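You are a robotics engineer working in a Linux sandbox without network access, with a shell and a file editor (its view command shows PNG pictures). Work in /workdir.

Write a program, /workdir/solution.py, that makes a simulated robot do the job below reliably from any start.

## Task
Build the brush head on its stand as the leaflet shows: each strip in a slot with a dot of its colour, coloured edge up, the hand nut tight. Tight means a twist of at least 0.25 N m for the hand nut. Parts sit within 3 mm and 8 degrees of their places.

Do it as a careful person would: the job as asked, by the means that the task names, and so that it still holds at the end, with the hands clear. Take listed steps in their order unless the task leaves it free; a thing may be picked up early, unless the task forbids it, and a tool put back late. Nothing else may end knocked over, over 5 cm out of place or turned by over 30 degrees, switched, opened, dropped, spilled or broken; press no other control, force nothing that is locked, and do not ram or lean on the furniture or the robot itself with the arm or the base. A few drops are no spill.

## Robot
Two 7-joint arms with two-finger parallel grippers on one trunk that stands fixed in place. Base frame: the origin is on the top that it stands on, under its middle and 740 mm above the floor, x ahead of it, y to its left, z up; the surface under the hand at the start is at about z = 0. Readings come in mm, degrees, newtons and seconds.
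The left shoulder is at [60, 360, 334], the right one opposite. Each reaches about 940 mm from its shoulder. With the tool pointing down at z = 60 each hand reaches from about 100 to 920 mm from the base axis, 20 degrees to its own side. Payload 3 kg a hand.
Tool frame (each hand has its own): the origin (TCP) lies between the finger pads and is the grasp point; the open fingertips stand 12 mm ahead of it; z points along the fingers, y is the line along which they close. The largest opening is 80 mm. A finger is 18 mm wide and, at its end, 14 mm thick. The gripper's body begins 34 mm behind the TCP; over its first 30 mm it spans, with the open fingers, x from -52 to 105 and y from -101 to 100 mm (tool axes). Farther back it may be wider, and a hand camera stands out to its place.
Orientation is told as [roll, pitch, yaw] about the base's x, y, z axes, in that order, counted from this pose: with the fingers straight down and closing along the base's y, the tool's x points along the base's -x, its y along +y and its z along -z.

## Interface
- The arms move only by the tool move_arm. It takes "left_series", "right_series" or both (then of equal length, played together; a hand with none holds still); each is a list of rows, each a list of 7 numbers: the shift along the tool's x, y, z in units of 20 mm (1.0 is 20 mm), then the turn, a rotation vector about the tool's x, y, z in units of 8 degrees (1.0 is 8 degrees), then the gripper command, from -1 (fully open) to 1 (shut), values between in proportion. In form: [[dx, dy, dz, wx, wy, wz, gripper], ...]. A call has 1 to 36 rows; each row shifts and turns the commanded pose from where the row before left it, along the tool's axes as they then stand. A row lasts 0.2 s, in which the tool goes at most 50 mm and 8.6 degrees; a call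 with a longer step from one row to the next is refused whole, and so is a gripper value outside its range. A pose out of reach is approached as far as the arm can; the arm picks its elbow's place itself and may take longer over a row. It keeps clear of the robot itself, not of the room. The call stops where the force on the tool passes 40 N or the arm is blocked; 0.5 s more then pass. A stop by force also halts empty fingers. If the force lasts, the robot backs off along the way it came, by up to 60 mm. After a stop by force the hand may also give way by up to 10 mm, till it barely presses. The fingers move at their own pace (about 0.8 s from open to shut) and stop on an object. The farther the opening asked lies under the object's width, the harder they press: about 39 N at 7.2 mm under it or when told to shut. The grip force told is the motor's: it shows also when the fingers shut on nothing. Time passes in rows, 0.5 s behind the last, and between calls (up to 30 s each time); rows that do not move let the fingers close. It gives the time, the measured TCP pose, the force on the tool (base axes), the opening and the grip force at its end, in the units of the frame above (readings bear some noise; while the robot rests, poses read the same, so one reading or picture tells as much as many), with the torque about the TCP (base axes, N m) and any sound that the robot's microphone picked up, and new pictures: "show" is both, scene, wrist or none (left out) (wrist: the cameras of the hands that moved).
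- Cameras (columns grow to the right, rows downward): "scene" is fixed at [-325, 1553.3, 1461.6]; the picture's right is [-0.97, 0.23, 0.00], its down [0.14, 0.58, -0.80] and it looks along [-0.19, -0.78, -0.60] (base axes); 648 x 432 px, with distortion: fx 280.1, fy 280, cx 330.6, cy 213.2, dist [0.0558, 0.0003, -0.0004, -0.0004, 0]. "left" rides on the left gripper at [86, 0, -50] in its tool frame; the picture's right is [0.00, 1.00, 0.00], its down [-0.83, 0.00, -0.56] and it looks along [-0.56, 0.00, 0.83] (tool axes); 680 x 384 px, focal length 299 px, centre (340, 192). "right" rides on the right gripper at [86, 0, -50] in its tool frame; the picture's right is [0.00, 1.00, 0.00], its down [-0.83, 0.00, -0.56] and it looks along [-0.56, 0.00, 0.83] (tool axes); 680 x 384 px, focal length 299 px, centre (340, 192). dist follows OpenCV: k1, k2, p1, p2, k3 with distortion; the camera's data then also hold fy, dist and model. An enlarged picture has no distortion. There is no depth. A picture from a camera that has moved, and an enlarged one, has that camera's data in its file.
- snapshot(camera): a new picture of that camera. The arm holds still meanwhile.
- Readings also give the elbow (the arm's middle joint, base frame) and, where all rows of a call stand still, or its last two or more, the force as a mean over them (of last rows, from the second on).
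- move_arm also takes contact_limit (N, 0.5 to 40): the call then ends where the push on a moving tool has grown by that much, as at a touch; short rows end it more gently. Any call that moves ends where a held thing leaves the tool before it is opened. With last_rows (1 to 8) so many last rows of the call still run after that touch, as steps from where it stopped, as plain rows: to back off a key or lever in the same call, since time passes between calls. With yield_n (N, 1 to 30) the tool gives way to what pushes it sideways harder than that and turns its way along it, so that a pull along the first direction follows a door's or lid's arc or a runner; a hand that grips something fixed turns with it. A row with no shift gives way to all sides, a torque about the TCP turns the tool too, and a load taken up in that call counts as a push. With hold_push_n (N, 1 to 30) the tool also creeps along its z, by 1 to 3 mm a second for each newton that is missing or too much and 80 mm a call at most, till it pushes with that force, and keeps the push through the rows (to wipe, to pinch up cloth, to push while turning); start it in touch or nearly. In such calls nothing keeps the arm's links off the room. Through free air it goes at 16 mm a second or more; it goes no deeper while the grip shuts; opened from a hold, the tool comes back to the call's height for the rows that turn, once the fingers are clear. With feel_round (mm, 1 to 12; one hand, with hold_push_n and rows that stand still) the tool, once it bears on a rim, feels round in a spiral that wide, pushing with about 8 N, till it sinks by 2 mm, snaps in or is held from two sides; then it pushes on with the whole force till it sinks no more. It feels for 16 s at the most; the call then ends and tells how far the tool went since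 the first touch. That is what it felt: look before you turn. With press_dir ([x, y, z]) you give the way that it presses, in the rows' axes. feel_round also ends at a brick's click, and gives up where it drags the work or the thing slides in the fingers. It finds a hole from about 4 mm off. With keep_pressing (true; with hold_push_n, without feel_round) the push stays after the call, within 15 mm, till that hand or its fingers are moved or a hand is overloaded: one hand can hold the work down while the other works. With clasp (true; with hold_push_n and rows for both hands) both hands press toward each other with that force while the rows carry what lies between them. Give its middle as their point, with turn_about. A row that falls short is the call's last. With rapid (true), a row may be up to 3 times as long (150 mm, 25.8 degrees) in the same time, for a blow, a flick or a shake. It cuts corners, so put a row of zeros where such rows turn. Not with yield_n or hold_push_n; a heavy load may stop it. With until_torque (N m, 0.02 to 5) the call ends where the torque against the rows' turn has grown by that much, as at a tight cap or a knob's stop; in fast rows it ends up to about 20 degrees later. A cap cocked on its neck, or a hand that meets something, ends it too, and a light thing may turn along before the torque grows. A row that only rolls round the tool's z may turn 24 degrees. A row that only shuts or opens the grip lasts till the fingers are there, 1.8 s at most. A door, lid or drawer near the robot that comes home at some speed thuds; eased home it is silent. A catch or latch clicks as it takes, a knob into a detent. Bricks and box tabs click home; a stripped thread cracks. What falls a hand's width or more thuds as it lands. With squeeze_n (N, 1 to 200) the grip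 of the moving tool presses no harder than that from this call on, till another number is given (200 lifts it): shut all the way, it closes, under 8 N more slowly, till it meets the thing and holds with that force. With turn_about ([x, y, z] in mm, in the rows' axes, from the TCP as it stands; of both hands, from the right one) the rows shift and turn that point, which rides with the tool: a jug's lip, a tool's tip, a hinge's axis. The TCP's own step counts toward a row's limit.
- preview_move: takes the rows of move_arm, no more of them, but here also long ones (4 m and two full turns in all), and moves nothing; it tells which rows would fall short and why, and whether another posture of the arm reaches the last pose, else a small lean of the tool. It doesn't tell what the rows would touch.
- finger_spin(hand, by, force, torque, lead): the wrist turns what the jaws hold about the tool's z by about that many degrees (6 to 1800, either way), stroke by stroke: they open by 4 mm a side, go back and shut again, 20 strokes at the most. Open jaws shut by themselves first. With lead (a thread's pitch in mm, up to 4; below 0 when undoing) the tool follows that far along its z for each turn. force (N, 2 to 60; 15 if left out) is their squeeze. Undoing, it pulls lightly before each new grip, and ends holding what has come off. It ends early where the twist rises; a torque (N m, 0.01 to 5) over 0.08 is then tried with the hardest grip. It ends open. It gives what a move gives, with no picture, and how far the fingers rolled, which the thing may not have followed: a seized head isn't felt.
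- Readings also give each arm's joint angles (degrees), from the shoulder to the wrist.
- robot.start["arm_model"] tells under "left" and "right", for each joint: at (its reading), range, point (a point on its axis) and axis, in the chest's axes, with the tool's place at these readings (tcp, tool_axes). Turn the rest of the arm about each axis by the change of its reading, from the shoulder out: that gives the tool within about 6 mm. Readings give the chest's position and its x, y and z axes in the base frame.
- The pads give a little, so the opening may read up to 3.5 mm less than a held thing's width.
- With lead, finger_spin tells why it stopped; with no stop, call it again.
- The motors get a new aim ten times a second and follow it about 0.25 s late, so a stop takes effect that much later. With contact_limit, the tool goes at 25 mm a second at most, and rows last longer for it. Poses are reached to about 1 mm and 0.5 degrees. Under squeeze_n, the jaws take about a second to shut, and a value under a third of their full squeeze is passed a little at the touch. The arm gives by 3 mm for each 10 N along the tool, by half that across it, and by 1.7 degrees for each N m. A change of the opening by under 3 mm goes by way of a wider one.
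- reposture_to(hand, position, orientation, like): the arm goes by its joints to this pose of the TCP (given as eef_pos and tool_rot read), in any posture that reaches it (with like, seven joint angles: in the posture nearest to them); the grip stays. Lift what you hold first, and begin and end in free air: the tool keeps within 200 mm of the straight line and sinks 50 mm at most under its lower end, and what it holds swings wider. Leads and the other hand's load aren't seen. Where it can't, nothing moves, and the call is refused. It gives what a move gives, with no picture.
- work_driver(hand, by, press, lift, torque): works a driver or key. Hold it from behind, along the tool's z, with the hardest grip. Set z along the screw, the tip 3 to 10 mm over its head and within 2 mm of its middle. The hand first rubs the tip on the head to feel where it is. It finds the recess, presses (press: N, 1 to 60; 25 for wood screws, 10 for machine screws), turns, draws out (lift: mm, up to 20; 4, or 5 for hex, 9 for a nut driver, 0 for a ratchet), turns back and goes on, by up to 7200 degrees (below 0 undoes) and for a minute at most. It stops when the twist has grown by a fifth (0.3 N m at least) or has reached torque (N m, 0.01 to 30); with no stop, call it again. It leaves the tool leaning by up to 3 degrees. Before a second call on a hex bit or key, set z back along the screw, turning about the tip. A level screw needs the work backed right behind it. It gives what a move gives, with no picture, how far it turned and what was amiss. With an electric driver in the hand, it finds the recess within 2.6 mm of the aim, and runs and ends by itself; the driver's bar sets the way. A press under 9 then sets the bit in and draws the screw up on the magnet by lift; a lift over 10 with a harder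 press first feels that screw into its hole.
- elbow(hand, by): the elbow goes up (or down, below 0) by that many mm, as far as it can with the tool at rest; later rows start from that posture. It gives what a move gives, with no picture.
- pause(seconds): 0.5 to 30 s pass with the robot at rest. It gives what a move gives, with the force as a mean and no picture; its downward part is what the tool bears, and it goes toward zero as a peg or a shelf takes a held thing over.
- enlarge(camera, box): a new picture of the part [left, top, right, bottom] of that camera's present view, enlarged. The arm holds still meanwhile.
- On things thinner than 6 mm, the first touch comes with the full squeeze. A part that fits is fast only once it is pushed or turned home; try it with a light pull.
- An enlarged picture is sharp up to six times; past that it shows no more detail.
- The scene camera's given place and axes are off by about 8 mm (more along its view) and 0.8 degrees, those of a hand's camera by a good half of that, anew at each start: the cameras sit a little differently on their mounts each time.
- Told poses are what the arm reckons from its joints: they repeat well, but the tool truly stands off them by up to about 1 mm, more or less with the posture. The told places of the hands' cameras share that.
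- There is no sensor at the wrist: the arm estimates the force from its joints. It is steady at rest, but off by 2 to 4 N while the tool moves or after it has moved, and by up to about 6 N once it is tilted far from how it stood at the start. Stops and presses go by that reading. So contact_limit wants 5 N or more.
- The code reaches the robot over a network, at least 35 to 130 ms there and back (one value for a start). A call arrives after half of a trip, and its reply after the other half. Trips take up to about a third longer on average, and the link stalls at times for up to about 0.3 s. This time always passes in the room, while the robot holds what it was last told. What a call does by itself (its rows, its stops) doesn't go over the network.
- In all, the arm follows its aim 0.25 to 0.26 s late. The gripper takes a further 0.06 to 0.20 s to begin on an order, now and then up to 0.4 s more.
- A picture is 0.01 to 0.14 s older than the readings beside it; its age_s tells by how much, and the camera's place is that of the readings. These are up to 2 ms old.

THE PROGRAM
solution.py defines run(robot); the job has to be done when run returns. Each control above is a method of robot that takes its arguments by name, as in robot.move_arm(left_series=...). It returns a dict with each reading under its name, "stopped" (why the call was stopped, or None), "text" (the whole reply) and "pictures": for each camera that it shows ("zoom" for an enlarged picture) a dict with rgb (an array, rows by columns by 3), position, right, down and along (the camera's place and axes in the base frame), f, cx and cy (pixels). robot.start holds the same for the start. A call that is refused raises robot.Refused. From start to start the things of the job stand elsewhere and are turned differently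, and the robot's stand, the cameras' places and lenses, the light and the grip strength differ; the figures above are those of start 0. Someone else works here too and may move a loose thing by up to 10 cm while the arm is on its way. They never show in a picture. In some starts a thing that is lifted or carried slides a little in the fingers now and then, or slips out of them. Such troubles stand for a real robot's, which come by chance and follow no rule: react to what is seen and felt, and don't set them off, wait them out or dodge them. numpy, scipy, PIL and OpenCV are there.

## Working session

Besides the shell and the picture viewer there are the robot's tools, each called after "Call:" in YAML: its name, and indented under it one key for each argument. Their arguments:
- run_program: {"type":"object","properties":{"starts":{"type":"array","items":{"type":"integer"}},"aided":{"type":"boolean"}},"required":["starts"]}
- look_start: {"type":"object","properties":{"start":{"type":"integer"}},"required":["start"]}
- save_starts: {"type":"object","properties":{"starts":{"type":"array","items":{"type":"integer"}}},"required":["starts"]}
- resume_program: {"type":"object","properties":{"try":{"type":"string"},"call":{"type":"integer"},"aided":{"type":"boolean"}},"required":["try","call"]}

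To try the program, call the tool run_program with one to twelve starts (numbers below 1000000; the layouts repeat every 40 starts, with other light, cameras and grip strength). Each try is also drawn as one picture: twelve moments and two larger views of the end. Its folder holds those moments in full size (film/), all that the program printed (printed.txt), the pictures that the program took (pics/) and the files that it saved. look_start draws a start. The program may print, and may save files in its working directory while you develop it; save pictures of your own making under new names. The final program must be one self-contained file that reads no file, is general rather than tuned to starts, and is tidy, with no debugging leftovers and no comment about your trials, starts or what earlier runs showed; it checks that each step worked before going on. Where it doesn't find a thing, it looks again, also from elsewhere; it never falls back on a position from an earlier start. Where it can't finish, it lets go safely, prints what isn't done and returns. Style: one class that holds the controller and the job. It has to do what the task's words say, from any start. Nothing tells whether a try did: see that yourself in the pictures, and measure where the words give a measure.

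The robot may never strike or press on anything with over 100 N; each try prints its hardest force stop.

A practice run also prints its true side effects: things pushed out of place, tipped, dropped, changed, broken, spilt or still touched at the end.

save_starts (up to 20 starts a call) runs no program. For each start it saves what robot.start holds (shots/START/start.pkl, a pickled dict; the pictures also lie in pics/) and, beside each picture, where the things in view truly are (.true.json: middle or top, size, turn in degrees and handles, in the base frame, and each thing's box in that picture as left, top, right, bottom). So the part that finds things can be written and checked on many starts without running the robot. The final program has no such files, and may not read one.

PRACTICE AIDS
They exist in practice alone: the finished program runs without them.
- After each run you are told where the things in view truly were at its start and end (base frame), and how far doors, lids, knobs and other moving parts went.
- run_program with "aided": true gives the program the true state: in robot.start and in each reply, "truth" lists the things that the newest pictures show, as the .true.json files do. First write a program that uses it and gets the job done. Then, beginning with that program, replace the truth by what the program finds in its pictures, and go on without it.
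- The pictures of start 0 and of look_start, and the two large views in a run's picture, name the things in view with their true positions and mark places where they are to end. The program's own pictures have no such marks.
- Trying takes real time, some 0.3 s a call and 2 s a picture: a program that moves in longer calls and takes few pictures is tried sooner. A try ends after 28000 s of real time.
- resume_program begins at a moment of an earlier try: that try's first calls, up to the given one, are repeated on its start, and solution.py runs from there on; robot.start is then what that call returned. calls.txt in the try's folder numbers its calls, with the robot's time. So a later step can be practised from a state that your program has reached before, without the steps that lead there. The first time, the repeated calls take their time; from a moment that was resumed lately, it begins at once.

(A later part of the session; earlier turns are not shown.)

```bash
cd /workdir && cat src/30_camera.py && cat src/40_fit.py
```

```text
    # ------------------------------------------------------------------ cameras

    @staticmethod
    def told_camera(picture):
        pose = shift(*picture["position"])
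        axes = np.column_stack([picture["right"], picture["down"], picture["along"]])
        pose[:3, :3] = Rotation.from_matrix(axes).as_matrix()
        return pose

    def shot(self, hand, picture):
        image = cv2.GaussianBlur(np.asarray(picture["rgb"], np.float32), (0, 0), 0.7)
        return Record(hand=hand, image=image, told=self.told_camera(picture), wobble=estimate(np.eye(4), WOBBLE), f=picture["f"],
                      centre=np.array([picture["cx"], picture["cy"]]) - 0.5, tool=self.tcp(hand),
                      opening=self.now[hand + "_opening"])

    def camera(self, shot):
        return shot.told @ self.lens[shot.hand].pose @ shot.wobble.pose

    def project(self, shot, points):
        local = apply(inv(self.camera(shot)), np.atleast_2d(points))
        return shot.centre + shot.f * local[..., :2] / np.maximum(local[..., 2:], 1.0)

    def cast(self, shot, pixels, height):
        """Where the rays through the pixels meet the level plane at the height."""
        camera, pixels = self.camera(shot), np.atleast_2d(pixels)
        rays = np.column_stack([(pixels - shot.centre) / shot.f, np.ones(len(pixels))]) @ camera[:3, :3].T
        return camera[:3, 3] + rays * (height - camera[2, 3]) / np.minimum(rays[:, 2:], -1e-3)

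    def settle(self, hand):
        self.now = self.robot.move_arm(**{hand + "_series": self.rows(hand, [self.aim[hand]])})

    def wide_shot(self, hand):
        return self.shot(hand, self.robot.snapshot(camera=hand)["pictures"][hand])

    def close_shot(self, hand, point, reach):
        """An enlarged picture that shows reach mm round the point."""
        size = np.array(self.frame[::-1], float)
        local = apply(inv(self.tcp(hand) @ self.mount[hand] @ self.lens[hand].pose), np.atleast_2d(point))[0]
        depth = max(local[2], 30.0)
        half = size / size[1] * np.clip(self.focal * reach / depth, size[1] / 12, size[1] / 2)
        middle = np.clip(size / 2 + self.focal * local[:2] / depth, half, size - half)
        box = [float(value) for value in (*middle - half, *middle + half)]
        return self.shot(hand, self.robot.enlarge(camera=hand, box=box)["pictures"]["zoom"])

    def view_pose(self, hand, target, distance, slant, yaw):
        """The tool pose from which the camera sees the target, slanted from straight above, clear of the fingers."""
        sight = self.mount[hand][:3, :3] @ unit(np.array([0, -0.15, 1]))
        pose = turn(Z, yaw) @ turn(Y, np.degrees(np.arctan2(-sight[0], sight[2])) - slant) @ DOWN
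        pose[:3, 3] = target - pose[:3, :3] @ (self.mount[hand][:3, 3] + distance * sight)
        return pose

    def bearing(self, hand, point):
        offset = np.asarray(point)[:2] - self.arm[hand].shoulder[:2]
        return np.degrees(np.arctan2(offset[1], offset[0]))

    def go_look(self, hands, target, distance, slant=0.0, yaw=0.0):
        """Takes one of the hands to a view as near to the wished one as it can; gives that hand, or None."""
        ways = []
        for hand in hands:
            options = [(a, b, c) for a in (0, 60, -50) for b in (0, 15, -15, 30) for c in (0, 25, -25, 50, -50)]
            paths = [[self.view_pose(hand, target, distance + a, slant + b, self.bearing(hand, target) + yaw + c)]
                     for a, b, c in options]
            costs = [0.08 * abs(a) + 0.4 * abs(b) + 0.2 * abs(c) + 1e3 * (path[0][2, 3] < CARRY_HEIGHT - 25)
                     + 4 * (hand in self.parked) for (a, b, c), path in zip(options, paths)]
            ways += [way for way in self.plan([hand], paths, costs, 80, enough=3) if way.cost < 1e3]
        for way in sorted(ways, key=lambda way: way.cost):
            if self.enter(way):
                self.settle(way.hand)
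                return way.hand
        return None

    # ------------------------------------------------------------------ outlines of the things

    @staticmethod
    def edges(starts, ends, first, second, spacing, smooth=False):
        """Samples along straight edges: point, direction, the normals of both faces, and 1 if only a silhouette."""
        rows = []
        for start, end, one, other in zip(*np.broadcast_arrays(*np.atleast_2d(starts, ends, first, second))):
            count = max(1, round(np.linalg.norm(end - start) / spacing))
            rows += [[*start + (end - start) * (k + 0.5) / count, *unit(end - start), *one, *other, smooth]
                     for k in range(count)]
        return np.array(rows)

    @staticmethod
    def polygon(radius, sides):
        """The corners of a regular polygon whose sides touch the circle, one of them on the x axis."""
        angles = (np.arange(sides) + 0.5) * 2 * np.pi / sides
        return radius / np.cos(np.pi / sides) * np.column_stack([np.cos(angles), np.sin(angles), 0 * angles])

    def loop(self, corners, face, spacing):
        """An outline that lies in a face, such as the rim of a hole."""
        return self.edges(corners, np.roll(corners, -1, 0), face, face, spacing)

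    def prism(self, corners, low, high, spacing, underside=True):
        following = np.roll(corners, -1, 0)
        sides = unit(np.cross(following - corners, Z))
        rows = [self.edges(corners + high * Z, following + high * Z, Z, sides, spacing),
                self.edges(corners + low * Z, corners + high * Z, np.roll(sides, 1, 0), sides, spacing, len(corners) > 8)]
        if underside:
            rows.append(self.edges(corners + low * Z, following + low * Z, -Z, sides, spacing))
        return np.vstack(rows)

    @staticmethod
    def turned(rows, count):
        """The samples repeated evenly round the z axis."""
        turns = [turn(Z, 360 * k / count)[:3, :3] for k in range(count)]
        return np.vstack([np.column_stack([(rows[:, :12].reshape(-1, 3) @ one.T).reshape(-1, 12), rows[:, 12]]) for one in turns])

    def hub_outline(self):
        radius, top = ROUND["hub"][0], ROUND["hub"][1] / 2 * Z
        slot = np.array([[28.9, 2.42, 0], [25.1, 2.42, 0], [24.7, 4.9, 0], [17.07, 4.9, 0]]) + top
        slot = np.vstack([slot, slot[::-1] * [1, -1, 1]])
        body = self.prism(self.polygon(radius, 40), -top[2], top[2], 6)
        body = body[(np.abs(wrap(np.degrees(np.arctan2(body[:, 1], body[:, 0])), 45)) > 3) | (body[:, 12] > 0)]
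        lips = self.edges(slot[[0, -1]], slot[[0, -1]] - 2 * top, X, X, 8)
        sector = np.vstack([self.edges(slot[:-1], slot[1:], Z, Z, 3), lips,
                            self.edges(slot[:-1] - 2 * top, slot[1:] - 2 * top, -Z, -Z, 3),
                            self.loop(self.polygon(2.75, 8) + DOT_RADIUS * X + top, Z, 3)])
        return np.vstack([body, self.turned(sector, 8), self.loop(self.polygon(6.3, 4) + top, Z, 3)])

    def strip_outline(self):
        top, rows = STRIP[2] / 2, []
        for side in (Y, -Y):
            cap, flap, head = 4.7 * side + top * Z, 4.5 * side - top * Z, 4.6 * side - 29 * X
            rows += [self.edges(cap - 16 * X, cap + 28.8 * X, Z, side, 3),
                     self.edges(flap - 16 * X, flap + 28.8 * X, -Z, side, 4),
                     self.edges(flap - 10 * X, flap - 10 * X + (2 * top - 1) * Z, side, side, 4),
                     self.edges(flap + 28.8 * X, flap + 28.8 * X + 2 * top * Z, X, side, 4),
                     self.edges(head + (top - 0.25) * Z, head + (top - 0.25) * Z + 7 * X, Z, side, 2.5),
                     self.edges(head + (top - 0.25) * Z, head + (1.5 - top) * Z, -X, side, 4)]
        for x, z, first, second in ((-16, top, Z, Z), (28.8, top, Z, X), (-29, top - 0.25, Z, -X),
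                                    (-29, 0.45 - top, -Z, -X), (-10, -top, -Z, -Z), (28.8, -top, -Z, X)):
            rows.append(self.edges(np.array([x, 4.6, z]), np.array([x, -4.6, z]), first, second, 1.5))
        return np.vstack(rows)

    def stand_outline(self):
        rounding, rows = 2.5, []
        for angle in np.radians(np.arange(15, 180, 30)):
            normals = [np.sin(a) * X + np.cos(a) * Z for a in (angle - np.pi / 12, angle + np.pi / 12)]
            middle = (65 - rounding) * X + (PLATE - rounding if angle < np.pi / 2 else rounding) * Z
            middle = middle + rounding * unit(sum(normals))
            rows.append(self.edges(middle - 60 * Y, middle + 60 * Y, *normals, 8, True))
        return np.vstack([self.turned(np.vstack(rows), 4), self.prism(self.polygon(22, 36), PLATE, COLLAR - 1, 6, False),
                          self.prism(self.polygon(6, 4), COLLAR, SHOULDER - 1.5, 6, False),
                          self.prism(self.polygon(4.85, 16), SHOULDER, TIP - 0.8, 4, False)])

    def round_outline(self, kind):
        radius, top = ROUND[kind][0] - CHAMFER[kind], ROUND[kind][1] / 2 - CHAMFER[kind]
        rows = [self.loop(self.polygon(BORE[kind], 24) + top * face, face, 3) for face in (Z, -Z)]
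        if kind == "nut":
            rows += [self.prism(self.polygon(radius * np.cos(np.pi / 8), 8), top - 11.8, top, 3),
                     self.loop(self.polygon(12, 24) - top * Z, -Z, 3)]
        else:
            rows.append(self.prism(self.polygon(radius, 40), -top, top, 3))
        return np.vstack(rows)

    def outline(self, kind):
        if kind not in self.outlines:
            special = {"red": self.strip_outline, "blue": self.strip_outline, "hub": self.hub_outline, "stand": self.stand_outline}
            self.outlines[kind] = special[kind]() if kind in special else self.round_outline(kind)
        return self.outlines[kind]

    # ------------------------------------------------------------------ fitting outlines to pictures

    def facing(self, shot, kind, pose):
        """The samples of an outline that are turned to the camera."""
        rows = self.outline(kind)
        sight = unit((inv(pose) @ self.camera(shot))[:3, 3] - rows[:, :3])
        one, other = (rows[:, 6:9] * sight).sum(1), (rows[:, 9:12] * sight).sum(1)
        shown = np.where(rows[:, 12] > 0, one * other < 0, np.maximum(one, other) > 0.12)
        return rows[shown & (np.abs((rows[:, 3:6] * sight).sum(1)) < 0.97)]

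    def finger_solids(self, shot):
        blocks = ((3, 9, 7, 7, 9), (-14, 10, 13, 7, 9), (-30, 11, 20, 7, 9))
        return [self.solid(shot.tool @ shift(0, side * (shot.opening / 2 + out), z), half_x, half_y, half_z)
                for side in (1, -1) for z, half_x, out, half_y, half_z in blocks]

    def in_view(self, shot, points, screens):
        """Which points lie in the picture with none of the solids before them."""
        pixels, eye = self.project(shot, points), self.camera(shot)[:3, 3]
        shown = ((pixels > 4) & (pixels < np.array(shot.image.shape[1::-1]) - 5)).all(1)
        rays = points[shown, None] + unit(eye - points[shown])[:, None] * np.arange(3, 150, 3.0)[:, None]
        if shown.any():
            near = [solid for solid in screens if self.gap(rays[:, ::6], [solid]).min() < 10]
            shown[shown] = self.gap(rays, near).min(1) > -0.4
        ahead = apply(inv(self.camera(shot)), points)
        on_hand = apply(inv(shot.tool), eye + unit(points - eye)[:, None] * np.arange(50, 135, 3.0)[:, None])
        fingers = self.gap(apply(shot.tool, on_hand), self.finger_solids(shot)) < 0.6
        before = np.arange(50, 135, 3.0) < np.linalg.norm(ahead, axis=1)[:, None] - 2
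        return shown & (ahead[:, 2] > 20) & ~(fingers & before).any(1)

    def visible(self, shot, part):
        rows = self.facing(shot, part.kind, part.pose)
        screens = self.things(without=[part] if part.kind != "stand" else []) + self.racks() + [self.plate()]
        if self.held is not None and self.held is not part and self.held.hand == shot.hand:
            screens += self.part_solids(self.held.kind, shot.tool @ self.held.in_hand)
        return rows[self.in_view(shot, apply(part.pose, rows[:, :3]), screens)]

    def trace(self, shot, pose, rows):
        """The samples' pixels, their unit normals in the picture, and the pixels to a mm."""
        points = apply(pose, rows[:, :3])
        pixels = self.project(shot, points)
        along = unit(self.project(shot, points + rows[:, 3:6] @ pose[:3, :3].T) - pixels)
        return pixels, along[:, ::-1] * [1, -1], shot.f / np.linalg.norm(pose[:3, 3] - self.camera(shot)[:3, 3])

    def match(self, shot, part, rows, reach):
        """The picture's nearest clear edge within reach mm of each sample."""
        pixels, normals, scale = self.trace(shot, part.pose, rows)
        span = max(reach * scale, 2.0)
        offsets = np.arange(-np.ceil(span) - 2, np.ceil(span) + 2.1, 1.0)
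        beside = np.linspace(-1, 1, 5)[:, None, None, None] * np.clip(0.7 * scale, 0.7, 4) * normals[:, None, ::-1] * [1, -1]
        grid = (pixels[:, None] + offsets[:, None] * normals[:, None] + beside).astype(np.float32)
        profile = np.mean([cv2.remap(shot.image, *np.moveaxis(layer, -1, 0), cv2.INTER_CUBIC, borderMode=cv2.BORDER_REPLICATE)
                           for layer in grid], 0)
        slope = np.linalg.norm(profile[:, 2:] - profile[:, :-2], axis=2)
        before, here, after = slope[:, :-2], slope[:, 1:-1], slope[:, 2:]
        contrast = here / (profile[:, 2:-2].mean(2) + 40)
        merit = np.sqrt(np.minimum(contrast, 0.6)) * np.exp(-(offsets[2:-2] / span) ** 2)
        merit *= (here >= before) & (here > after) & (contrast > 0.05)
        best = np.arange(len(rows)), merit.argmax(1)
        offset = offsets[2:-2][best[1]] + 0.5 * (before - after)[best] / np.minimum((before - 2 * here + after)[best], -1e-6)
        found = merit[best] > 0
        return Record(shot=shot, part=part, points=rows[found, :3], normals=normals[found], scale=scale, span=span,
                      pixels=(pixels + offset[:, None] * normals)[found], count=len(rows),
                      strength=np.minimum(contrast[best][found] / 0.15, 1))

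    def misfit(self, match):
        """How far, in pixels, each matched sample lies from its edge."""
        return ((self.project(match.shot, apply(match.part.pose, match.points)) - match.pixels) * match.normals).sum(1)

    def adjust(self, matches, unknowns):
        """One robust Gauss-Newton step of the unknown poses, each held by its prior."""
        place = {id(unknown): slice(6 * i, 6 * i + 6) for i, unknown in enumerate(unknowns)}
        weights = np.concatenate([np.concatenate([u.sigma[:3], np.radians(u.sigma[3:])]) ** -2.0 for u in unknowns])
        drifts = [inv(unknown.prior) @ unknown.pose for unknown in unknowns]
        normal = np.diag(weights)
        slope = weights * np.concatenate([[*d[:3, 3], *Rotation.from_matrix(d[:3, :3]).as_rotvec()] for d in drifts])
        for match in matches:
            shot, relative = match.shot, inv(self.camera(match.shot)) @ match.part.pose
            local, error = apply(relative, match.points), self.misfit(match)
            pull = shot.f / local[:, 2:] * np.column_stack([match.normals, -(match.normals * local[:, :2]).sum(1) / local[:, 2]])
            own = pull @ relative[:3, :3]
            seen = -np.hstack([pull, np.cross(local, pull)])
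            blocks = [(place.get(id(unknown)), block) for unknown, block in (
                (match.part, np.hstack([own, np.cross(match.points, own)])), (shot.wobble, seen), (self.lens[shot.hand], seen))]
            noise = np.hypot(0.25, 0.08 * match.scale) * np.sqrt(max(1, len(error) / 25))
            weight = match.strength / (1 + (error / (0.3 * match.span)) ** 2) ** 2 / noise ** 2
            for rows, one in (block for block in blocks if block[0]):
                slope[rows] += one.T @ (weight * error)
                for columns, other in (block for block in blocks if block[0]):
                    normal[rows, columns] += one.T @ (weight[:, None] * other)
        for unknown, step in zip(unknowns, np.linalg.solve(normal, -slope).reshape(-1, 6)):
            unknown.pose = unknown.pose @ shift(*step[:3]) @ turn(step[3:], np.degrees(1))

    def fit(self, shots, parts, reaches, also=()):
        """Moves the parts (and also the other unknowns) till their outlines lie on the pictures' edges.

        Each part gets the share of its visible outline that was found.
        """
        for reach in reaches:
            seen = [(shot, part, self.visible(shot, part)) for shot in shots for part in parts]
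            matches = [self.match(shot, part, rows, reach) for shot, part, rows in seen if len(rows) >= 12]
            for _ in range(3):
                self.adjust(matches, [*parts, *also])
        for part in parts:
            own = [match for match in matches if match.part is part]
            found = sum(match.strength[np.abs(self.misfit(match)) < 0.7 + 0.25 * match.scale].sum() for match in own)
            part.seen = sum(match.count for match in own)
            part.share = found / max(part.seen, 1)
```

```bash
cd /workdir && cat src/50_find.py
```

```text
    # ------------------------------------------------------------------ recognising things

    @staticmethod
    def hues(colours):
        """Redness, blueness and brightness on a log scale, where a colour cast is only an offset."""
        red, green, blue = np.moveaxis(np.log(np.maximum(colours, 0) + 6), -1, 0)
        return np.stack([red - green, blue - green, (red + green + blue) / 3], -1)

    def learn_wood(self, shot):
        """Takes the bench's colour in a wide picture as that camera's reference."""
        hues = self.hues(shot.image[::4, ::4]).reshape(-1, 3)
        wooden = hues[np.hypot(hues[:, 0] - 0.14, hues[:, 1] + 0.38) < 0.2]
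        if len(wooden) > 500 or shot.hand not in self.wood:
            self.wood[shot.hand] = np.median(wooden if len(wooden) else hues, 0)

    def colours(self, shot, points):
        """The picture's colours at the points; negative outside it."""
        pixels = self.project(shot, points.reshape(-1, 3)).astype(np.float32).reshape(len(points), -1, 2)
        colours = cv2.remap(shot.image, pixels[..., 0], pixels[..., 1], cv2.INTER_LINEAR, borderValue=(-1, -1, -1))
        return colours.reshape(points.shape)

    def tint(self, shot, kind, points):
        """How much the picture has the colour of this kind of thing at the points, from 0 to 1; 0 outside it."""
        colours = self.colours(shot, points)
        red, blue, light = np.moveaxis(self.hues(colours) - self.wood[shot.hand], -1, 0)
        grey = ramp(blue, 0.03, 0.13) * ramp(red, 0.04, -0.01) * ramp(blue, 0.46, 0.36)
        tints = {"red": lambda: ramp(red, 0.05, 0.35) * ramp(blue, -0.12, 0.0),
                 "blue": lambda: ramp(red, -0.16, -0.27) * ramp(blue, 0.38, 0.52),
                 "stand": lambda: ramp(red, -0.1, -0.16) * ramp(blue, 0.25, 0.32) * ramp(blue, 0.56, 0.46) * ramp(light, 0.1, -0.1),
                 "ring": lambda: grey * ramp(red, -0.19, -0.14) * ramp(light, 0.05, -0.25),
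                 "flange": lambda: ramp(blue, -0.08, -0.25) * ramp(red, 0.3, 0.22),
                 "nut": lambda: ramp(red, 0.17, 0.3) * ramp(blue, 0.03, -0.05),
                 "dot": lambda: ramp(red, 0.0, 0.15) * ramp(blue, 0.02, 0.09),
                 "hub": lambda: grey, "washer": lambda: grey * ramp(light, -0.5, -0.3),
                 "leaflet": lambda: grey * ramp(light, -0.3, 0.0)}
        return (tints[kind]() * (colours[..., 1] >= 0)).astype(np.float32)

    @staticmethod
    def level_grid(height):
        """Points over the bench, GRID mm apart."""
        x, y = np.meshgrid(np.arange(20, 720, GRID), np.arange(-800, 1000, GRID), indexing="ij")
        return np.stack([x, y, np.full_like(x, height)], -1)

    @staticmethod
    def ring_mean(values, inner, outer):
        """The mean of a map over the ring between two radii round each of its points."""
        steps = np.arange(-(outer // GRID), outer // GRID + 1) * GRID
        radii = np.hypot(*np.meshgrid(steps, steps))
        kernel = ((radii >= inner) & (radii <= outer)).astype(np.float32)
        return cv2.filter2D(values, -1, kernel / kernel.sum(), borderType=cv2.BORDER_CONSTANT)

    @staticmethod
    def peaks(values, least, apart, most):
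        """The cells of a map's local maxima, highest first."""
        size = int(apart / GRID) * 2 + 1
        smooth = cv2.GaussianBlur(values, (0, 0), 1.5)
        cells = np.argwhere((smooth >= cv2.dilate(smooth, np.ones((size, size)))) & (smooth > least))
        return [tuple(cell) for cell in cells[np.argsort(-smooth[tuple(cells.T)])][:most]]

    def spot_kit(self, shot):
        """The likeliest pose of the stand, as a dark square between the two rows of strips, with its score."""
        grid = self.level_grid(BOARD_TOP + PLATE)
        slate = self.tint(shot, "stand", grid)
        square = self.ring_mean(slate, 28, 68) - 0.7 * self.ring_mean(slate, 92, 104)
        along = np.stack(np.meshgrid(np.arange(-55, 95, 3.0), np.arange(-20, 21, 5.0), [STRIP[2]]), -1).reshape(-1, 3)
        best = (0.0, None)
        for cell in self.peaks(square, 0.25, 40, 6):
            for yaw in np.arange(0, 360, 3.0):
                pose = shift(*grid[cell][:2], BOARD_TOP) @ turn(Z, yaw)
                rows = [self.tint(shot, colour, apply(pose, along + side * 160 * Y)).mean() for colour, side in zip(COLOURS, (1, -1))]
                around = self.tint(shot, "stand", apply(pose, self.loop(self.polygon(57, 4) + PLATE * Z, Z, 10)[:, :3])).mean()
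                score = square[cell] * around * np.prod(np.minimum(rows, 0.25) / 0.25) ** 0.5
                best = max(best, (score, pose), key=lambda entry: entry[0])
        return best

    def spot_leaflet(self, shots):
        """The pose of the middle of the leaflet's lower edge, which shows as a white line behind the board."""
        across, along = np.arange(125, 260, 1.5), np.arange(-330, 331, 6.0)
        line = np.stack(np.meshgrid(across, along, [1.0], indexing="ij"), -1)[:, :, 0]
        best = (0.0, None)
        for yaw in np.arange(-10, 10.1, 1.0):
            frame = self.board @ shift(190) @ turn(Z, yaw) @ shift(-190)
            points = apply(frame, line)
            white = np.sort([self.tint(shot, "leaflet", points) for shot in shots], 0)[-3:].mean(0)
            step = white[3:] - np.maximum.accumulate(white, 0)[:-3]
            score = cv2.blur(np.maximum(step, 0), (70, 1), borderType=cv2.BORDER_CONSTANT)
            i, k = np.unravel_index(score.argmax(), score.shape)
            best = max(best, (score[i, k], frame @ shift(across[i] + 2.25, along[k])), key=lambda entry: entry[0])
        return best[1] if best[0] > 0.3 else None

    def seed_map(self, shot, kind, grid):
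        """Where the picture has the colour and the size of a part of this kind."""
        tint = self.tint(shot, kind, grid)
        if kind in COLOURS:
            return np.abs(self.ring_mean(tint, 0, 22)) ** 0.5
        if kind == "hub":
            dots = self.ring_mean(self.tint(shot, "dot", grid), 9, 17)
            return (0.25 + 0.75 * ramp(dots, 0, 0.16) * ramp(dots, 0.5, 0.35)) * ramp(self.ring_mean(tint, 0, 26), 0.1, 0.6)
        radius = ROUND[kind][0]
        return self.ring_mean(tint, radius / 3, radius) - 0.7 * self.ring_mean(tint, radius + 8, radius + 14)

    def candidates(self, kind, shots):
        """Places where the wide pictures agree that an unknown part of this kind could lie, likeliest first."""
        grid = self.level_grid({"hub": 56.0, "washer": 20.0, "red": 30.0, "blue": 30.0}.get(kind, 14.0))
        feet = grid * [1, 1, 0] + Z
        ahead, aside, _ = np.moveaxis(apply(inv(self.board), feet), -1, 0)
        free = self.gap(feet, self.body() + [self.leaflet_solid()]) > (17 if kind == "hub" else -12)
        maps = [self.seed_map(shot, kind, grid) * (free & (ahead < 330) & (np.abs(aside) < 520)) for shot in shots]
        cells = self.peaks(np.max(maps, 0), 0.2, 16, 60)
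        if not cells:
            return []
        rows, columns = np.array(cells).T
        screens = self.body() + self.things()
        seen = np.array([self.in_view(shot, grid[rows, columns], screens) for shot in shots])
        scores = np.array([cv2.dilate(one, np.ones((11, 11)))[rows, columns] for one in maps])
        rating = (scores * seen).sum(0) / (seen.sum(0) + 0.5)
        return [(rating[i], grid[cells[i]]) for i in np.argsort(-rating) if rating[i] > 0.12]

    def edge_maps(self, shot, point, half):
        """For eight directions, how clearly an edge lies across them, on a grid of 1 mm round the point."""
        scale = shot.f / apply(inv(self.camera(shot)), point[None])[0, 2]
        middle = self.project(shot, point)[0]
        smooth = cv2.GaussianBlur(shot.image, (0, 0), 0.45 * scale) if scale > 1.5 else shot.image
        to_picture = np.column_stack([scale * np.eye(2), middle - scale * half])
        patch = np.log(25 + cv2.warpAffine(smooth, to_picture, (2 * half + 1,) * 2, borderMode=cv2.BORDER_REPLICATE,
                                           flags=cv2.INTER_LINEAR | cv2.WARP_INVERSE_MAP))
        dx, dy = cv2.Sobel(patch, -1, 1, 0) / 8, cv2.Sobel(patch, -1, 0, 1) / 8
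        even, odd, total = (dx * dx - dy * dy).sum(2), 2 * (dx * dy).sum(2), (dx * dx + dy * dy).sum(2)
        maps = [np.maximum(even * np.cos(angle) + odd * np.sin(angle), 0) / (total + 0.006)
                for angle in np.arange(8) * np.pi / 4]
        return np.array([cv2.GaussianBlur(one.astype(np.float32), (0, 0), 0.7) for one in maps]), middle, scale

    def rank_poses(self, shot, kind, poses, slack):
        """Shifts each pose across the view, by slack mm at most, onto the picture's edges; best first."""
        half = (130 if kind == "stand" else 75) + slack
        maps, middle, scale = self.edge_maps(shot, np.mean(poses, 0)[:3, 3], half)
        windows = np.lib.stride_tricks.sliding_window_view(maps, (2 * slack + 1,) * 2, (1, 2))
        camera, ranked = self.camera(shot), []
        for pose in poses:
            rows = self.facing(shot, kind, pose)
            pixels, normals, _ = self.trace(shot, pose, rows[::1 + len(rows) // 160])
            cells = np.clip(np.round((pixels - middle) / scale).astype(int) + half - slack, 0, windows.shape[1] - 1)
            bins = np.round(np.arctan2(normals[:, 1], normals[:, 0]) * 8 / np.pi).astype(int) % 8
            scores = windows[bins, cells[:, 1], cells[:, 0]].mean(0)
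            down, right = np.array(np.unravel_index(scores.argmax(), scores.shape)) - slack
            ranked.append((scores.max(), shift(*camera[:3, :3] @ [right, down, 0]) @ pose))
        return sorted(ranked, key=lambda entry: -entry[0])

    def floor_at(self, point):
        """The height of the bench, the board, the washer's post or the stand's plate under the point."""
        heights = np.array([BOARD_TOP + PLATE, POST_TOP, BOARD_TOP, 0.0])
        floors = self.ground() + [self.post()]
        return heights[np.argmax(self.gap(np.array([[*point[:2], height - 1] for height in heights]), floors) < 0)]

    def resting_turns(self, kind):
        """The ways in which a part can be turned when it lies or leans somewhere."""
        if kind in COLOURS:
            leans = [(pitch, roll) for pitch in (0, 20, -20, 42, -42) for roll in (0, 14, -14, 32, -32, 52, -52, 72, -72, 90)]
            return [turn(Z, heading) @ turn(Y, pitch) @ turn(X, roll)
                    for pitch, roll in leans + [(90, 0), (-90, 0)] for heading in range(0, 360, 10 if pitch else 8)]
        return [turn(Z, heading) @ turn(Y, tilt) @ turn(Z, spin) for tilt in range(0, 181 if kind == "nut" else 91, 15)
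                for heading in np.linspace(0, 360, max(1, round(24 * np.sin(np.radians(tilt)))), endpoint=False)
                for spin in {"hub": range(0, 45, 9), "nut": range(0, 45, 15)}.get(kind, [0])]

    @staticmethod
    def drop_of(kind, pose):
        """How far the lowest point of a part lies under its middle."""
        if kind in COLOURS:
            return np.abs(pose[2, :3]) @ STRIP / 2
        return ROUND[kind][0] * np.hypot(*pose[2, :2]) + ROUND[kind][1] / 2 * abs(pose[2, 2])

    def is_known(self, kind, pose):
        return any(part.kind == kind and part is not self.held and np.linalg.norm(part.pose[:3, 3] - pose[:3, 3]) < 7
                   for part in self.loose + self.built)

    def best_fit(self, shot, kind, poses, slack, sigma):
        """Fits the few distinct poses that lie best on the picture's edges, and gives the best of these fits."""
        ranked = [(score, pose) for score, pose in self.rank_poses(shot, kind, poses, slack) if not self.is_known(kind, pose)]
        if kind in COLOURS:
            ranked = sorted(ranked[:300], key=lambda entry: -entry[0] * (0.4 + self.likeness(shot, kind, entry[1])))
        fits, tried = [estimate(poses[0], sigma, kind)], []
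        for _, pose in ranked[:40]:
            axes = slice(0, 3) if kind in COLOURS else slice(2, 3)
            if len(tried) < 6 and all((pose[:3, axes] * other[:3, axes]).sum(0).min() < 0.97 for other in tried):
                tried.append(pose)
                fits.append(estimate(pose, sigma, kind))
                self.fit([shot], fits[-1:], (3, 2, 1.2, 0.7))
        return max(fits, key=lambda part: part.seen ** 0.5 * (part.share - 0.5))

    def recognise(self, shot, kind, point, slack=10):
        """The part of this kind that lies toward the point, or None if the picture shows none."""
        pixel, floor, poses = self.project(shot, point), self.floor_at(point), []
        for pose in self.resting_turns(kind):
            mark = 6 * pose[:3, 0] if kind in COLOURS else pose[:3, 2] * 25 * (kind == "hub" and pose[2, 2] > 0.4)
            rest = floor if np.abs(pose[2, :3]).max() > 0.99 or kind in COLOURS else max(0.0, floor - BOARD_TOP)
            poses.append(shift(*self.cast(shot, pixel, rest + self.drop_of(kind, pose) + mark[2])[0] - mark) @ pose)
        part = self.best_fit(shot, kind, poses, slack + 8 * (kind in COLOURS), (6, 6, 6, 12, 12, 12))
        self.turn_right_way(shot, part)
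        self.lay_flat(shot, part)
        return part if self.is_seen(shot, part) else None

    def turn_right_way(self, shot, part):
        """Settles what the outline leaves open: a strip's coloured edge, and the face and the turn of the hub's dots."""
        facing = unit((inv(part.pose) @ self.camera(shot))[:3, 3])[2]
        top_seen = facing > 0
        if part.kind in COLOURS:
            spots = apply(part.pose, np.array([[x, y, np.sign(facing) * STRIP[2] / 2] for x in (-25.5, -13) for y in (-1.5, 1.5)]))
            if abs(facing) > 0.2 and self.in_view(shot, spots, self.things([part])).all():
                hues = self.hues(self.colours(shot, spots))
                top_seen = np.linalg.norm(hues[:2, :2].mean(0) - hues[2:, :2].mean(0)) > 0.25
        elif part.kind == "hub":
            if abs(facing) > 0.35:
                top_seen = abs(self.dot_contrast(shot, part.pose)) > 0.35
        elif part.kind != "nut":
            top_seen = (facing > 0) == (part.pose[2, 2] >= 0)
        if top_seen != (facing > 0):
            part.pose = part.prior = part.pose @ turn(X, 180)
        if part.kind == "hub" and top_seen and self.dot_contrast(shot, part.pose) < 0:
            part.pose = part.prior = part.pose @ turn(Z, 45)

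    def dot_contrast(self, shot, pose):
        """How much redder the dots on the hub's x and y axes are than those between them, on its visible face."""
        face = ROUND["hub"][1] / 2 * np.sign((inv(pose) @ self.camera(shot))[2, 3])
        dots = np.array([(pose @ turn(Z, angle) @ shift(DOT_RADIUS, 0, face))[:3, 3] for angle in range(0, 360, 45)])
        hues = self.hues(self.colours(shot, dots))
        return (hues[::2] - hues[1::2]).mean(0) @ [1, -1, 0]

    def lay_flat(self, shot, part):
        """Sets a part that seems nearly level flat on its floor, if the picture bears that out."""
        tilt, floor = tilt_of(part.pose), self.floor_at(part.pose[:3, 3])
        height = floor + self.drop_of(part.kind, np.eye(4))
        if tilt > (4 if part.kind in COLOURS else 30) or abs(height - part.pose[2, 3]) > 11:
            return
        middle = self.cast(shot, self.project(shot, part.pose[:3, 3]), height)[0]
        flat = estimate(shift(*middle) @ turn(Z, yaw_of(part.pose)), (4, 4, 0.4, 0.1, 0.1, 8), part.kind)
        if part.kind in COLOURS:
            flat.sigma[3] = 3
        self.fit([shot], [flat], (2, 1.2, 0.7))
        if flat.share > part.share - (0.08 if tilt < 11 or floor == POST_TOP else 0.02):
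            part.pose, part.share, part.seen = flat.pose, flat.share, flat.seen

    def is_seen(self, shot, part):
        """Whether enough of a fitted part's outline was found, with the right colour in it."""
        sideways = part.kind == "hub" and part.pose[2, 2] < 0.5
        return (part.seen >= 40 and part.share > (0.62 if part.kind in COLOURS or sideways else 0.7)
                and (sideways or self.likeness(shot, part.kind, part.pose) > (0.3 if part.share < 0.85 else 0.1)))

    def likeness(self, shot, kind, pose):
        """How well the visible faces of a part in this pose have the colour of its kind."""
        sight = unit((inv(pose) @ self.camera(shot))[:3, 3])
        if kind in COLOURS:
            face = np.sign(sight) * STRIP / 2
            points = [[x, face[1], z] for x in (-5, 10, 25) for z in (-18, 0, 18)] * int(abs(sight[1]) > 0.3)
            points += [[x, 0, face[2]] for x in range(-6, 27, 6)] * int(abs(sight[2]) > 0.3 or not points)
            return self.tint(shot, kind, apply(pose, np.array(points, float))).mean()
        if kind == "hub":
            return abs(self.dot_contrast(shot, pose))
        radius, height = ROUND[kind]
        face = self.polygon((radius + BORE[kind]) / 2, 16) + np.sign(sight[2]) * height / 2 * Z
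        side = np.outer([-0.3, 0, 0.3], height * Z) + radius * unit(sight * [1, 1, 0])
        return self.tint(shot, kind, apply(pose, face if abs(sight[2]) > 0.3 else side)).mean()

    def sees(self, hand, point):
        """Whether the hand's camera now looks down at the point from near enough."""
        shot = Record(hand=hand, image=np.empty(self.frame), told=self.tcp(hand) @ self.mount[hand], tool=self.tcp(hand),
                      wobble=estimate(np.eye(4), WOBBLE), f=self.focal, centre=np.array(self.frame[::-1]) / 2,
                      opening=self.now[hand + "_opening"])
        sight = self.camera(shot)[:3, 3] - point
        around = point + np.vstack([self.polygon(40, 8), 30 * Z])
        return np.linalg.norm(sight) < 380 and unit(sight)[2] > 0.88 and self.in_view(shot, around, self.things(self.loose)).all()

    def examine(self, kind, point):
        """Takes a close look at the point; adds and gives the part of this kind that lies there, if it is new."""
        hand = next((hand for hand in HANDS if hand not in self.parked and self.sees(hand, point)), None)
        hand = hand or self.go_look(HANDS, point, 290)
        part = hand and self.recognise(self.close_shot(hand, point, 55), kind, point)
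        if not part or self.is_known(kind, part.pose):
            return None
        self.loose = [other for other in self.loose if np.linalg.norm(other.pose[:3, 3] - part.pose[:3, 3]) > 7] + [part]
        return part

    def loose_parts(self, kind):
        return [part for part in self.loose if part.kind == kind]

    def look_for(self, kind, shots, count, most=4):
        """Examines the likeliest places in the pictures till count loose parts of the kind are known."""
        for _, point in self.candidates(kind, shots):
            if len(self.loose_parts(kind)) >= count or most == 0:
                break
            if self.gap(point[None], self.things())[0] > 0:
                most -= 1
                self.examine(kind, point)
        return len(self.loose_parts(kind)) >= count

    def wide_look(self, hands, target, distance, slant=0.0, yaw=0.0):
        """A wide picture of the target in a list, which is empty if no hand gets there."""
        hand = self.go_look(hands, np.asarray(target, float), distance, slant, yaw)
        if hand is None:
            return []
        shot = self.wide_shot(hand)
        self.learn_wood(shot)
        return [shot]

    def search(self, kind, count, near, rounds=3):
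        """Looks round the point, then over the whole bench, till count loose parts of the kind are known."""
        places = [(-60, 200), (-60, -200), (-150, 0), (90, 0), (40, 330), (40, -330), (-170, 250), (-170, -250)]
        places = apply(self.board, np.array([[x, y, 0.0] for x, y in places]))
        views = [[(near * [1, 1, 0], 400, 0, 0), (near * [1, 1, 0], 330, 20, 70), (near * [1, 1, 0], 330, 20, -70)],
                 [(place, 380, 0, 0) for place in places], [(place, 330, 25, 70) for place in places]]
        for view in sum(views[:rounds], []):
            shots = self.wide_look(HANDS, *view)
            if shots and self.look_for(kind, shots, count, 3):
                return True
        return False
```

```bash
cd /workdir && cat src/60_grasp.py
```

```text
    # ------------------------------------------------------------------ planning grips

    @staticmethod
    def pinch_line(kind, in_hand):
        """The line of a part, in its own axes, that the pads turn onto their closing line."""
        closing = in_hand[1, :3]
        if kind in COLOURS or abs(closing[2]) > 0.7:
            return np.sign(closing) * np.eye(3)[np.abs(closing).argmax()]
        return unit(closing * [1, 1, 0])

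    def width_in(self, kind, in_hand):
        """The width of a part between the fingers."""
        line = self.pinch_line(kind, in_hand)
        if kind in COLOURS:
            return np.abs(line) @ STRIP
        return ROUND[kind][1] if line[2] else 37.0 if kind == "nut" else 2 * ROUND[kind][0]

    def settled(self, kind, in_hand):
        """The pose that a part takes once the pads have squared and centred it."""
        pose = in_hand @ turn(np.cross(self.pinch_line(kind, in_hand), in_hand[1, :3]), np.degrees(1))
        pose[1, 3] = 0.0
        return pose

    def stances(self, part):
        """The ways to pinch a part: frames with y on the closing line and z upward, with half the height that the pads meet."""
        kind, pose = part.kind, part.pose
        if kind in COLOURS:
            turns = [turn(angles, 1) for angles in Rotation.create_group("O").as_rotvec(degrees=True)]
            found = [(pose @ shift(2 * abs(one[1, 1])) @ one, np.abs(one[:3, 2]) @ STRIP / 2) for one in turns]
        else:
            radius, height = ROUND[kind]
            uphill = pose @ turn(Z, np.degrees(np.arctan2(pose[2, 1], pose[2, 0])) * (tilt_of(pose) > 1))
            spins = [pose @ turn(Z, spin) for spin in range(0, 360, 45)] if kind == "nut" else [
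                uphill @ turn(Z, spin) for spin in range(0, 360, 15)]
            found = [(frame @ turn(Y, 90 * k), height / 2 * (k % 2 == 0)) for frame in spins for k in range(4)]
            found += [(uphill @ turn(Y, 90) @ turn(Z, spin), radius) for spin in (90, -90)]
        return [(frame, half) for frame, half in found if frame[2, 2] > 0.6]

    def grips(self, part, stances, pitches, rolls=(0,)):
        """Tool poses that pinch a part near its top in the stances, each with a cost."""
        grips = []
        for pitch in pitches:
            reach = 12 * np.cos(np.radians(pitch)) + 9 * abs(np.sin(np.radians(pitch)))
            for roll in rolls:
                hold = turn(Y, pitch) @ turn(X, roll) @ DOWN
                for frame, half in stances:
                    lean = 180 - tilt_of(frame @ hold)
                    grips += [(frame @ shift(z=half - overlap + reach) @ hold, 2.5 * rank + 0.2 * abs(pitch) + 0.12 * lean + 1.2 * abs(roll))
                              for rank, overlap in enumerate(OVERLAPS[part.kind]) if lean < MOST_LEAN + 8]
        return grips

    def plan_pick(self, part, hands, grips, enough=2):
        """Ways to a grip: down from the carrying height to a pose with a view of the part, and on along the fingers."""
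        paths, costs = [], []
        for tool, cost in grips:
            view = tool @ shift(z=-75)
            lift = max(CARRY_HEIGHT - view[2, 3], 1.0)
            starts = [shift(z=lift) @ view] + [view @ shift(z=lift / tool[2, 2])] * int(tool[2, 2] > -0.98)
            paths += [[start, view, tool] for start in starts]
            costs += [cost] * len(starts)
        if not paths:
            return []
        opening = min(self.width_in(part.kind, inv(grips[0][0]) @ part.pose) + 13, 80)
        ways = self.plan(hands, paths, costs, opening, part, enough)
        for way in ways:
            way.opening, way.in_hand = opening, inv(way.path[-1]) @ part.pose
        return ways

    def seats(self, kind):
        """The poses in which the next part of this kind may end on the stand."""
        if kind in COLOURS:
            hub = next(part for part in self.built if part.kind == "hub")
            slots = [hub.pose @ turn(Z, 90 * k + 45 * COLOURS.index(kind)) @ shift(SLOT_RADIUS, 0, -0.25) for k in range(4)]
            return [slot for slot in slots if all(np.linalg.norm(slot[:3, 3] - part.pose[:3, 3]) > 15 for part in self.built)]
        below = COLLAR + sum(ROUND[part.kind][1] for part in self.built if part.kind in ROUND)
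        return [self.stand.pose @ shift(z=below + ROUND[kind][1] / 2) @ turn(Z, yaw)
                for yaw in range(0, 360, 90 if kind == "hub" else 30)]

    def release_pose(self, kind, seat, in_hand):
        """The tool's pose when the part is as far down toward its seat as the hand can take it."""
        tool = seat @ inv(in_hand)
        if kind in COLOURS:
            return tool
        if kind == "nut":
            return shift(z=4) @ tool
        fingertips = apply(tool, self.finger_points(0))[:, 2].min()
        return shift(z=max(self.stand.pose[2, 3] + TIP - 30.5 - tool[2, 3], seat[2, 3] - ROUND[kind][1] / 2 + 2.5 - fingertips, 1)) @ tool

    def mount_path(self, kind, seat, in_hand):
        """The poses from which the hand looks at the stand, hovers over the seat, and lets go."""
        last = self.release_pose(kind, seat, in_hand)
        tip = self.stand.pose[2, 3] + TIP
        lowest = self.part_points(kind, last @ in_hand)[:, 2].min()
        over = shift(z=max(tip + (28 if kind in COLOURS else 45) - lowest, tip + 72 - last[2, 3])) @ last
        eye = (over @ self.mount["left"])[:3, 3]
        target = self.stand.pose[:3, 3] + (SHOULDER - 22 if kind in COLOURS else TIP) * Z
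        sight = over[:3, :3] @ np.array([-np.sin(np.radians(22)), 0, np.cos(np.radians(22))])
        return [shift(*(target - eye - sight * (target - eye)[2] / sight[2])) @ over, over, last]

    def plan_mount(self, hand, kind, in_hand):
        """Ways to the stand with the part in the hand; the index of a way is that of its seat."""
        if 180 - tilt_of(in_hand) > MOST_PITCH[kind]:
            return []
        paths = [self.mount_path(kind, seat, in_hand) for seat in self.seats(kind)]
        return self.plan([hand], paths, np.zeros(len(paths)), self.width_in(kind, in_hand) + 6, enough=2)

    def plan_fetch(self, part):
        """Ways to pick the part up with a grip that also serves to mount it."""
        strip, ways = part.kind in COLOURS, []
        stances = [(frame, half) for frame, half in self.stances(part) if frame[:3, 2] @ part.pose[:3, 2] > 0.9]
        groups = [(stances, 0.0)]
        if strip:
            groups = [([stance for stance in stances if side * stance[0][:3, 0] @ part.pose[:3, 0] > 0.9], 3.0 - 3 * side) for side in (1, -1)]
        for pitch in (0, 12, -12, 20, -20, 32, -32):
            for stances, penalty in groups:
                if abs(pitch) > MOST_PITCH[part.kind] - 3 or (ways and min(way.cost for way in ways) < 0.3 * abs(pitch) + penalty + 14):
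                    continue
                for hand in HANDS:
                    picks = self.plan_pick(part, [hand], self.grips(part, stances, [pitch], (0, 5, -5, 10, -10) if strip else (0,)))
                    mounts = picks and self.plan_mount(hand, part.kind, self.settled(part.kind, picks[0].in_hand))
                    for way in picks if mounts else ():
                        way.cost += penalty + mounts[0].cost
                        ways.append(way)
        return sorted(ways, key=lambda way: way.cost)

    def slants(self, kind, in_hand):
        """The tool's slants for putting a part down so that it stays or falls upright, else on another face, with their costs."""
        line = self.pinch_line(kind, in_hand)
        if line[2] and kind not in COLOURS:
            return [(slant, 45 + 0.1 * abs(slant)) for slant in (0, 20, -20)]
        up = in_hand[:3, 1 if line[2] else 2]
        pitch = np.degrees(np.arctan2(up[0], -up[2]))
        period = 180 if kind in ("ring", "flange", "washer") or line[2] else 360
        spare = (0,) if kind in COLOURS else (0, 10, -10, 20, -20) if kind == "hub" else (0, 15, -15, 30, -30, 42, -42)
        options = [(wrap(pitch + lean, period), 0.35 * abs(lean) + 45 * abs(line[2])) for lean in spare]
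        if period == 360:
            options += [(wrap(pitch + lean), 20 + 0.25 * abs(lean)) for lean in (90, -90, 180)]
        return [(slant, cost + 0.1 * abs(slant)) for slant, cost in options if abs(slant) <= MOST_LEAN]

    def free_spots(self, part):
        """Level places on the board or before it where there is room to grip the part, with their costs."""
        places = [(x, y, height) for x, height in ((-88, BOARD_TOP), (-175, 0)) for y in range(-240, 241, 30)]
        spots = apply(self.board, np.array(places + [(x, y, BOARD_TOP) for x in (-40, 0, 40) for y in (-244, 244)], float))
        room = self.gap(spots + 4 * Z, self.fixtures() + self.things([part]) + [self.plate()] + self.body())
        room -= 38 if part.kind in COLOURS else ROUND[part.kind][0]
        away = np.array([np.linalg.norm(spots[:, :2] - self.arm[hand].shoulder[:2], axis=1) for hand in HANDS])
        handy = [(away[i] > 310) & (away[i] < 700) & (away[1 - i] > 235) for i, hand in enumerate(HANDS) if hand in self.builders]
        good = np.any(handy, 0) & (room > 8) & (np.linalg.norm(spots[:, :2] - self.stand.pose[:2, 3], axis=1) > 135)
        return [(spot, 0.3 * max(40 - gap, 0)) for spot, gap in zip(spots[good], room[good])]

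    def plan_set_down(self, hand, part, in_hand):
        """Ways to put a part on a free spot."""
        opening = min(self.width_in(part.kind, in_hand) + 11, 80)
        paths, costs, spots = [], [], self.free_spots(part)
        for slant, price in self.slants(part.kind, in_hand):
            tool = turn(Y, slant) @ DOWN
            height = max(0.3 + self.drop_of(part.kind, tool @ in_hand) - (tool @ in_hand)[2, 3],
                         1.6 - apply(tool, self.finger_points(opening))[:, 2].min())
            for yaw in range(0, 360, 30):
                last = shift(z=height) @ turn(Z, yaw) @ shift(*-(tool @ in_hand)[:2, 3]) @ tool
                near, lift = shift(z=55) @ last, CARRY_HEIGHT - 55 - height
                for start in [shift(z=lift) @ near] + [near @ shift(z=lift / last[2, 2])] * int(abs(slant) > 12):
                    paths += [shift(*spot) @ np.array([start, near, last]) for spot, _ in spots]
                    costs += [cost + price for _, cost in spots]
        return self.plan([hand], paths, costs, opening, part, 2) if paths else []

    def plan_shift(self, part):
        """Ways to pick the part up with any grip from which it can be set down better."""
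        groups, ways = {}, []
        rolls = (0, 8, -8) if part.kind in COLOURS + ("ring",) else (0,)
        for tool, cost in self.grips(part, self.stances(part), (0, 15, -15, 30, -30, 45, -45, 56, -56), rolls):
            in_hand = self.settled(part.kind, inv(tool) @ part.pose)
            price = min((price for _, price in self.slants(part.kind, in_hand)), default=None)
            if price is not None:
                groups.setdefault(self.width_in(part.kind, in_hand), []).append((tool, cost + price))
        for grips in groups.values():
            for hand in HANDS:
                ways += [way for way in self.plan_pick(part, [hand], grips)
                         if self.plan_set_down(hand, part, self.settled(part.kind, way.in_hand))]
        return sorted(ways, key=lambda way: way.cost)

    # ------------------------------------------------------------------ handling parts

    def forget(self, part):
        self.loose = [other for other in self.loose if other is not part]
        self.last_seen = part.pose[:3, 3]

    def look_again(self, hand, part):
        """Measures a loose part from close by; tells whether it is still there."""
        shot = self.close_shot(hand, part.pose[:3, 3], 50 if part.kind in COLOURS + ("hub",) else 42)
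        fresh = estimate(part.pose, (3, 3, 2, 5, 5, 6), part.kind)
        self.forget(part)
        self.fit([shot], [fresh], (3.5, 2, 1.2, 0.7))
        if fresh.share > 0.8:
            self.turn_right_way(shot, fresh)
            self.lay_flat(shot, fresh)
        if fresh.share <= 0.8 or not self.is_seen(shot, fresh):
            fresh = self.recognise(shot, part.kind, part.pose[:3, 3] + (20 * Z if part.kind == "hub" else 0), 16)
        if fresh is not None:
            part.pose = fresh.pose
            self.loose.append(part)
        return fresh is not None

    def holds(self):
        """Whether a part is still between the fingers; if it has gone, it is taken to be somewhere below."""
        part = self.held
        if part is None:
            return False
        if abs(self.now[part.hand + "_opening"] - self.width_in(part.kind, part.in_hand) + 1) < 5.5:
            return True
        part.pose, self.held = self.tcp(part.hand) @ part.in_hand, None
        self.forget(part)
        self.set_jaws(part.hand, min(self.width_in(part.kind, part.in_hand) + 11, 80))
        return False

    def corrected_grip(self, part, way, planned):
        """The planned grip moved to where the part now shows, or None if the grip needs a new plan."""
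        moved = part.pose[:3, 3] - planned[:3, 3]
        axis, was = part.pose[:3, 2], planned[:3, 2]
        if part.kind in ("ring", "flange", "washer"):
            axis = axis * np.sign(axis @ was)
        grip = shift(*moved) @ way.path[-1]
        if part.kind in COLOURS + ("nut",):
            grip = part.pose @ inv(way.in_hand)
        swivel = Rotation.from_matrix((inv(way.path[-1]) @ grip)[:3, :3]).magnitude()
        if np.linalg.norm(moved) > 8 or axis @ was < 0.992 or swivel > 0.15:
            return None
        options = [shift(z=lift) @ grip for lift in (0, 0.5, 1, 1.5, 2)]
        return next((option for option in options if np.isfinite(self.hand_cost(option, way.opening, part))), None)

    def pick(self, part, way):
        """Follows a planned way to the part and lifts it; tells whether the part is in the hand."""
        hand, planned = way.hand, part.pose
        self.set_jaws(hand, way.opening)
        if not (self.enter(way) and self.move(hand, way.path[1])):
            return False
        self.settle(hand)
        grip = self.corrected_grip(part, way, planned) if self.look_again(hand, part) else None
        if grip is None:
            return False
        near = grip @ shift(z=-(24 + OVERLAPS[part.kind][0]))
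        if self.move(hand, near, 20) and self.move(hand, grip, 4, contact_limit=10):
            self.set_jaws(hand, 0)
            part.hand, part.in_hand = hand, self.settled(part.kind, inv(self.tcp(hand)) @ part.pose)
            self.held = part
            if self.holds():
                lifted = shift(z=36) @ grip
                self.move(hand, lifted if self.in_reach(hand, [lifted]) else grip @ shift(z=-45), 6)
                if self.holds():
                    self.rise(hand)
                return self.holds()
        self.setbacks.append((hand, way.path[-1]))
        self.move(hand, way.path[1], 15)
        return False

    def look_in_hand(self):
        """Measures how the part sits between the fingers; tells whether that worked."""
        part, hand = self.held, self.held.hand
        tool = self.tcp(hand)
        shot = self.close_shot(hand, (tool @ part.in_hand)[:3, 3], {"hub": 44, "red": 42, "blue": 42, "flange": 30}.get(part.kind, 26))
        fresh = estimate(tool @ part.in_hand, (2, 2, 2, 4, 4, 4), part.kind)
        self.fit([shot], [fresh], (2.5, 1.5, 0.8, 0.5))
        if fresh.share < 0.85:
            poses = [tool @ shift(z=depth) @ turn(Y, pitch) @ part.in_hand @ turn(Z, spin)
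                     for depth in (-4, 0, 4, 8) for pitch in range(-40, 41, 8)
                     for spin in {"hub": (-9, 0, 9), "nut": (-15, 0, 15)}.get(part.kind, [0])]
            other = self.best_fit(shot, part.kind, poses, 8, (3, 3, 3, 6, 6, 6))
            fresh = other if other.seen ** 0.5 * (other.share - 0.52) > fresh.seen ** 0.5 * (fresh.share - 0.5) else fresh
        if fresh.share < 0.5 or fresh.seen < 22:
            return False
        if part.kind in COLOURS + ("hub",) and fresh.share > 0.75:
            self.turn_right_way(shot, fresh)
        part.in_hand = inv(tool) @ fresh.pose
        return True

    def let_go(self):
        """Opens the fingers and notes where the part was left."""
        part, self.held = self.held, None
        part.pose = self.tcp(part.hand) @ part.in_hand
        self.forget(part)
        self.set_jaws(part.hand, self.width_in(part.kind, part.in_hand) + (7 if part.kind in COLOURS else 11))

    def set_down(self):
        """Puts the part in the hand on a free spot and looks how it lies there."""
        part, hand = self.held, self.held.hand
        for attempt in range(8):
            ways = self.plan_set_down(hand, part, part.in_hand) if self.holds() else []
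            if not ways or not (self.enter(ways[0]) and self.move(hand, ways[0].path[1], 25)) or not self.holds():
                continue
            start, near, last = ways[0].path
            self.settle(hand)
            before = part.in_hand
            if self.holds() and self.look_in_hand() and part.in_hand[:3, 2] @ before[:3, 2] < 0.995 and attempt < 4:
                continue
            if self.move(hand, shift(z=16) @ last, 10, contact_limit=8):
                self.move(hand, last, 2, contact_limit=6)
            if self.holds() and (self.tcp(hand)[2, 3] < last[2, 3] + 9 or attempt == 7):
                self.let_go()
                self.move(hand, self.aim[hand] @ shift(z=-35), 8)
                self.move(hand, start)
                self.examine(part.kind, part.pose[:3, 3] + (20 * Z if part.kind == "hub" else 0))
                return
            self.setbacks += [(hand, last @ turn(Z, yaw)) for yaw in range(0, 360, 30)]
            self.move(hand, near, 15)
        if self.holds():
            raise RuntimeError(f"found no place to put the {NAMES[part.kind]} down")

    def shift_part(self, part):
        """Brings a part that lies awkwardly to a place where it lies better."""
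        ways = self.plan_shift(part)
        if not ways:
            self.forget(part)
        elif self.pick(part, ways[0]):
            self.look_in_hand()
            self.set_down()
```

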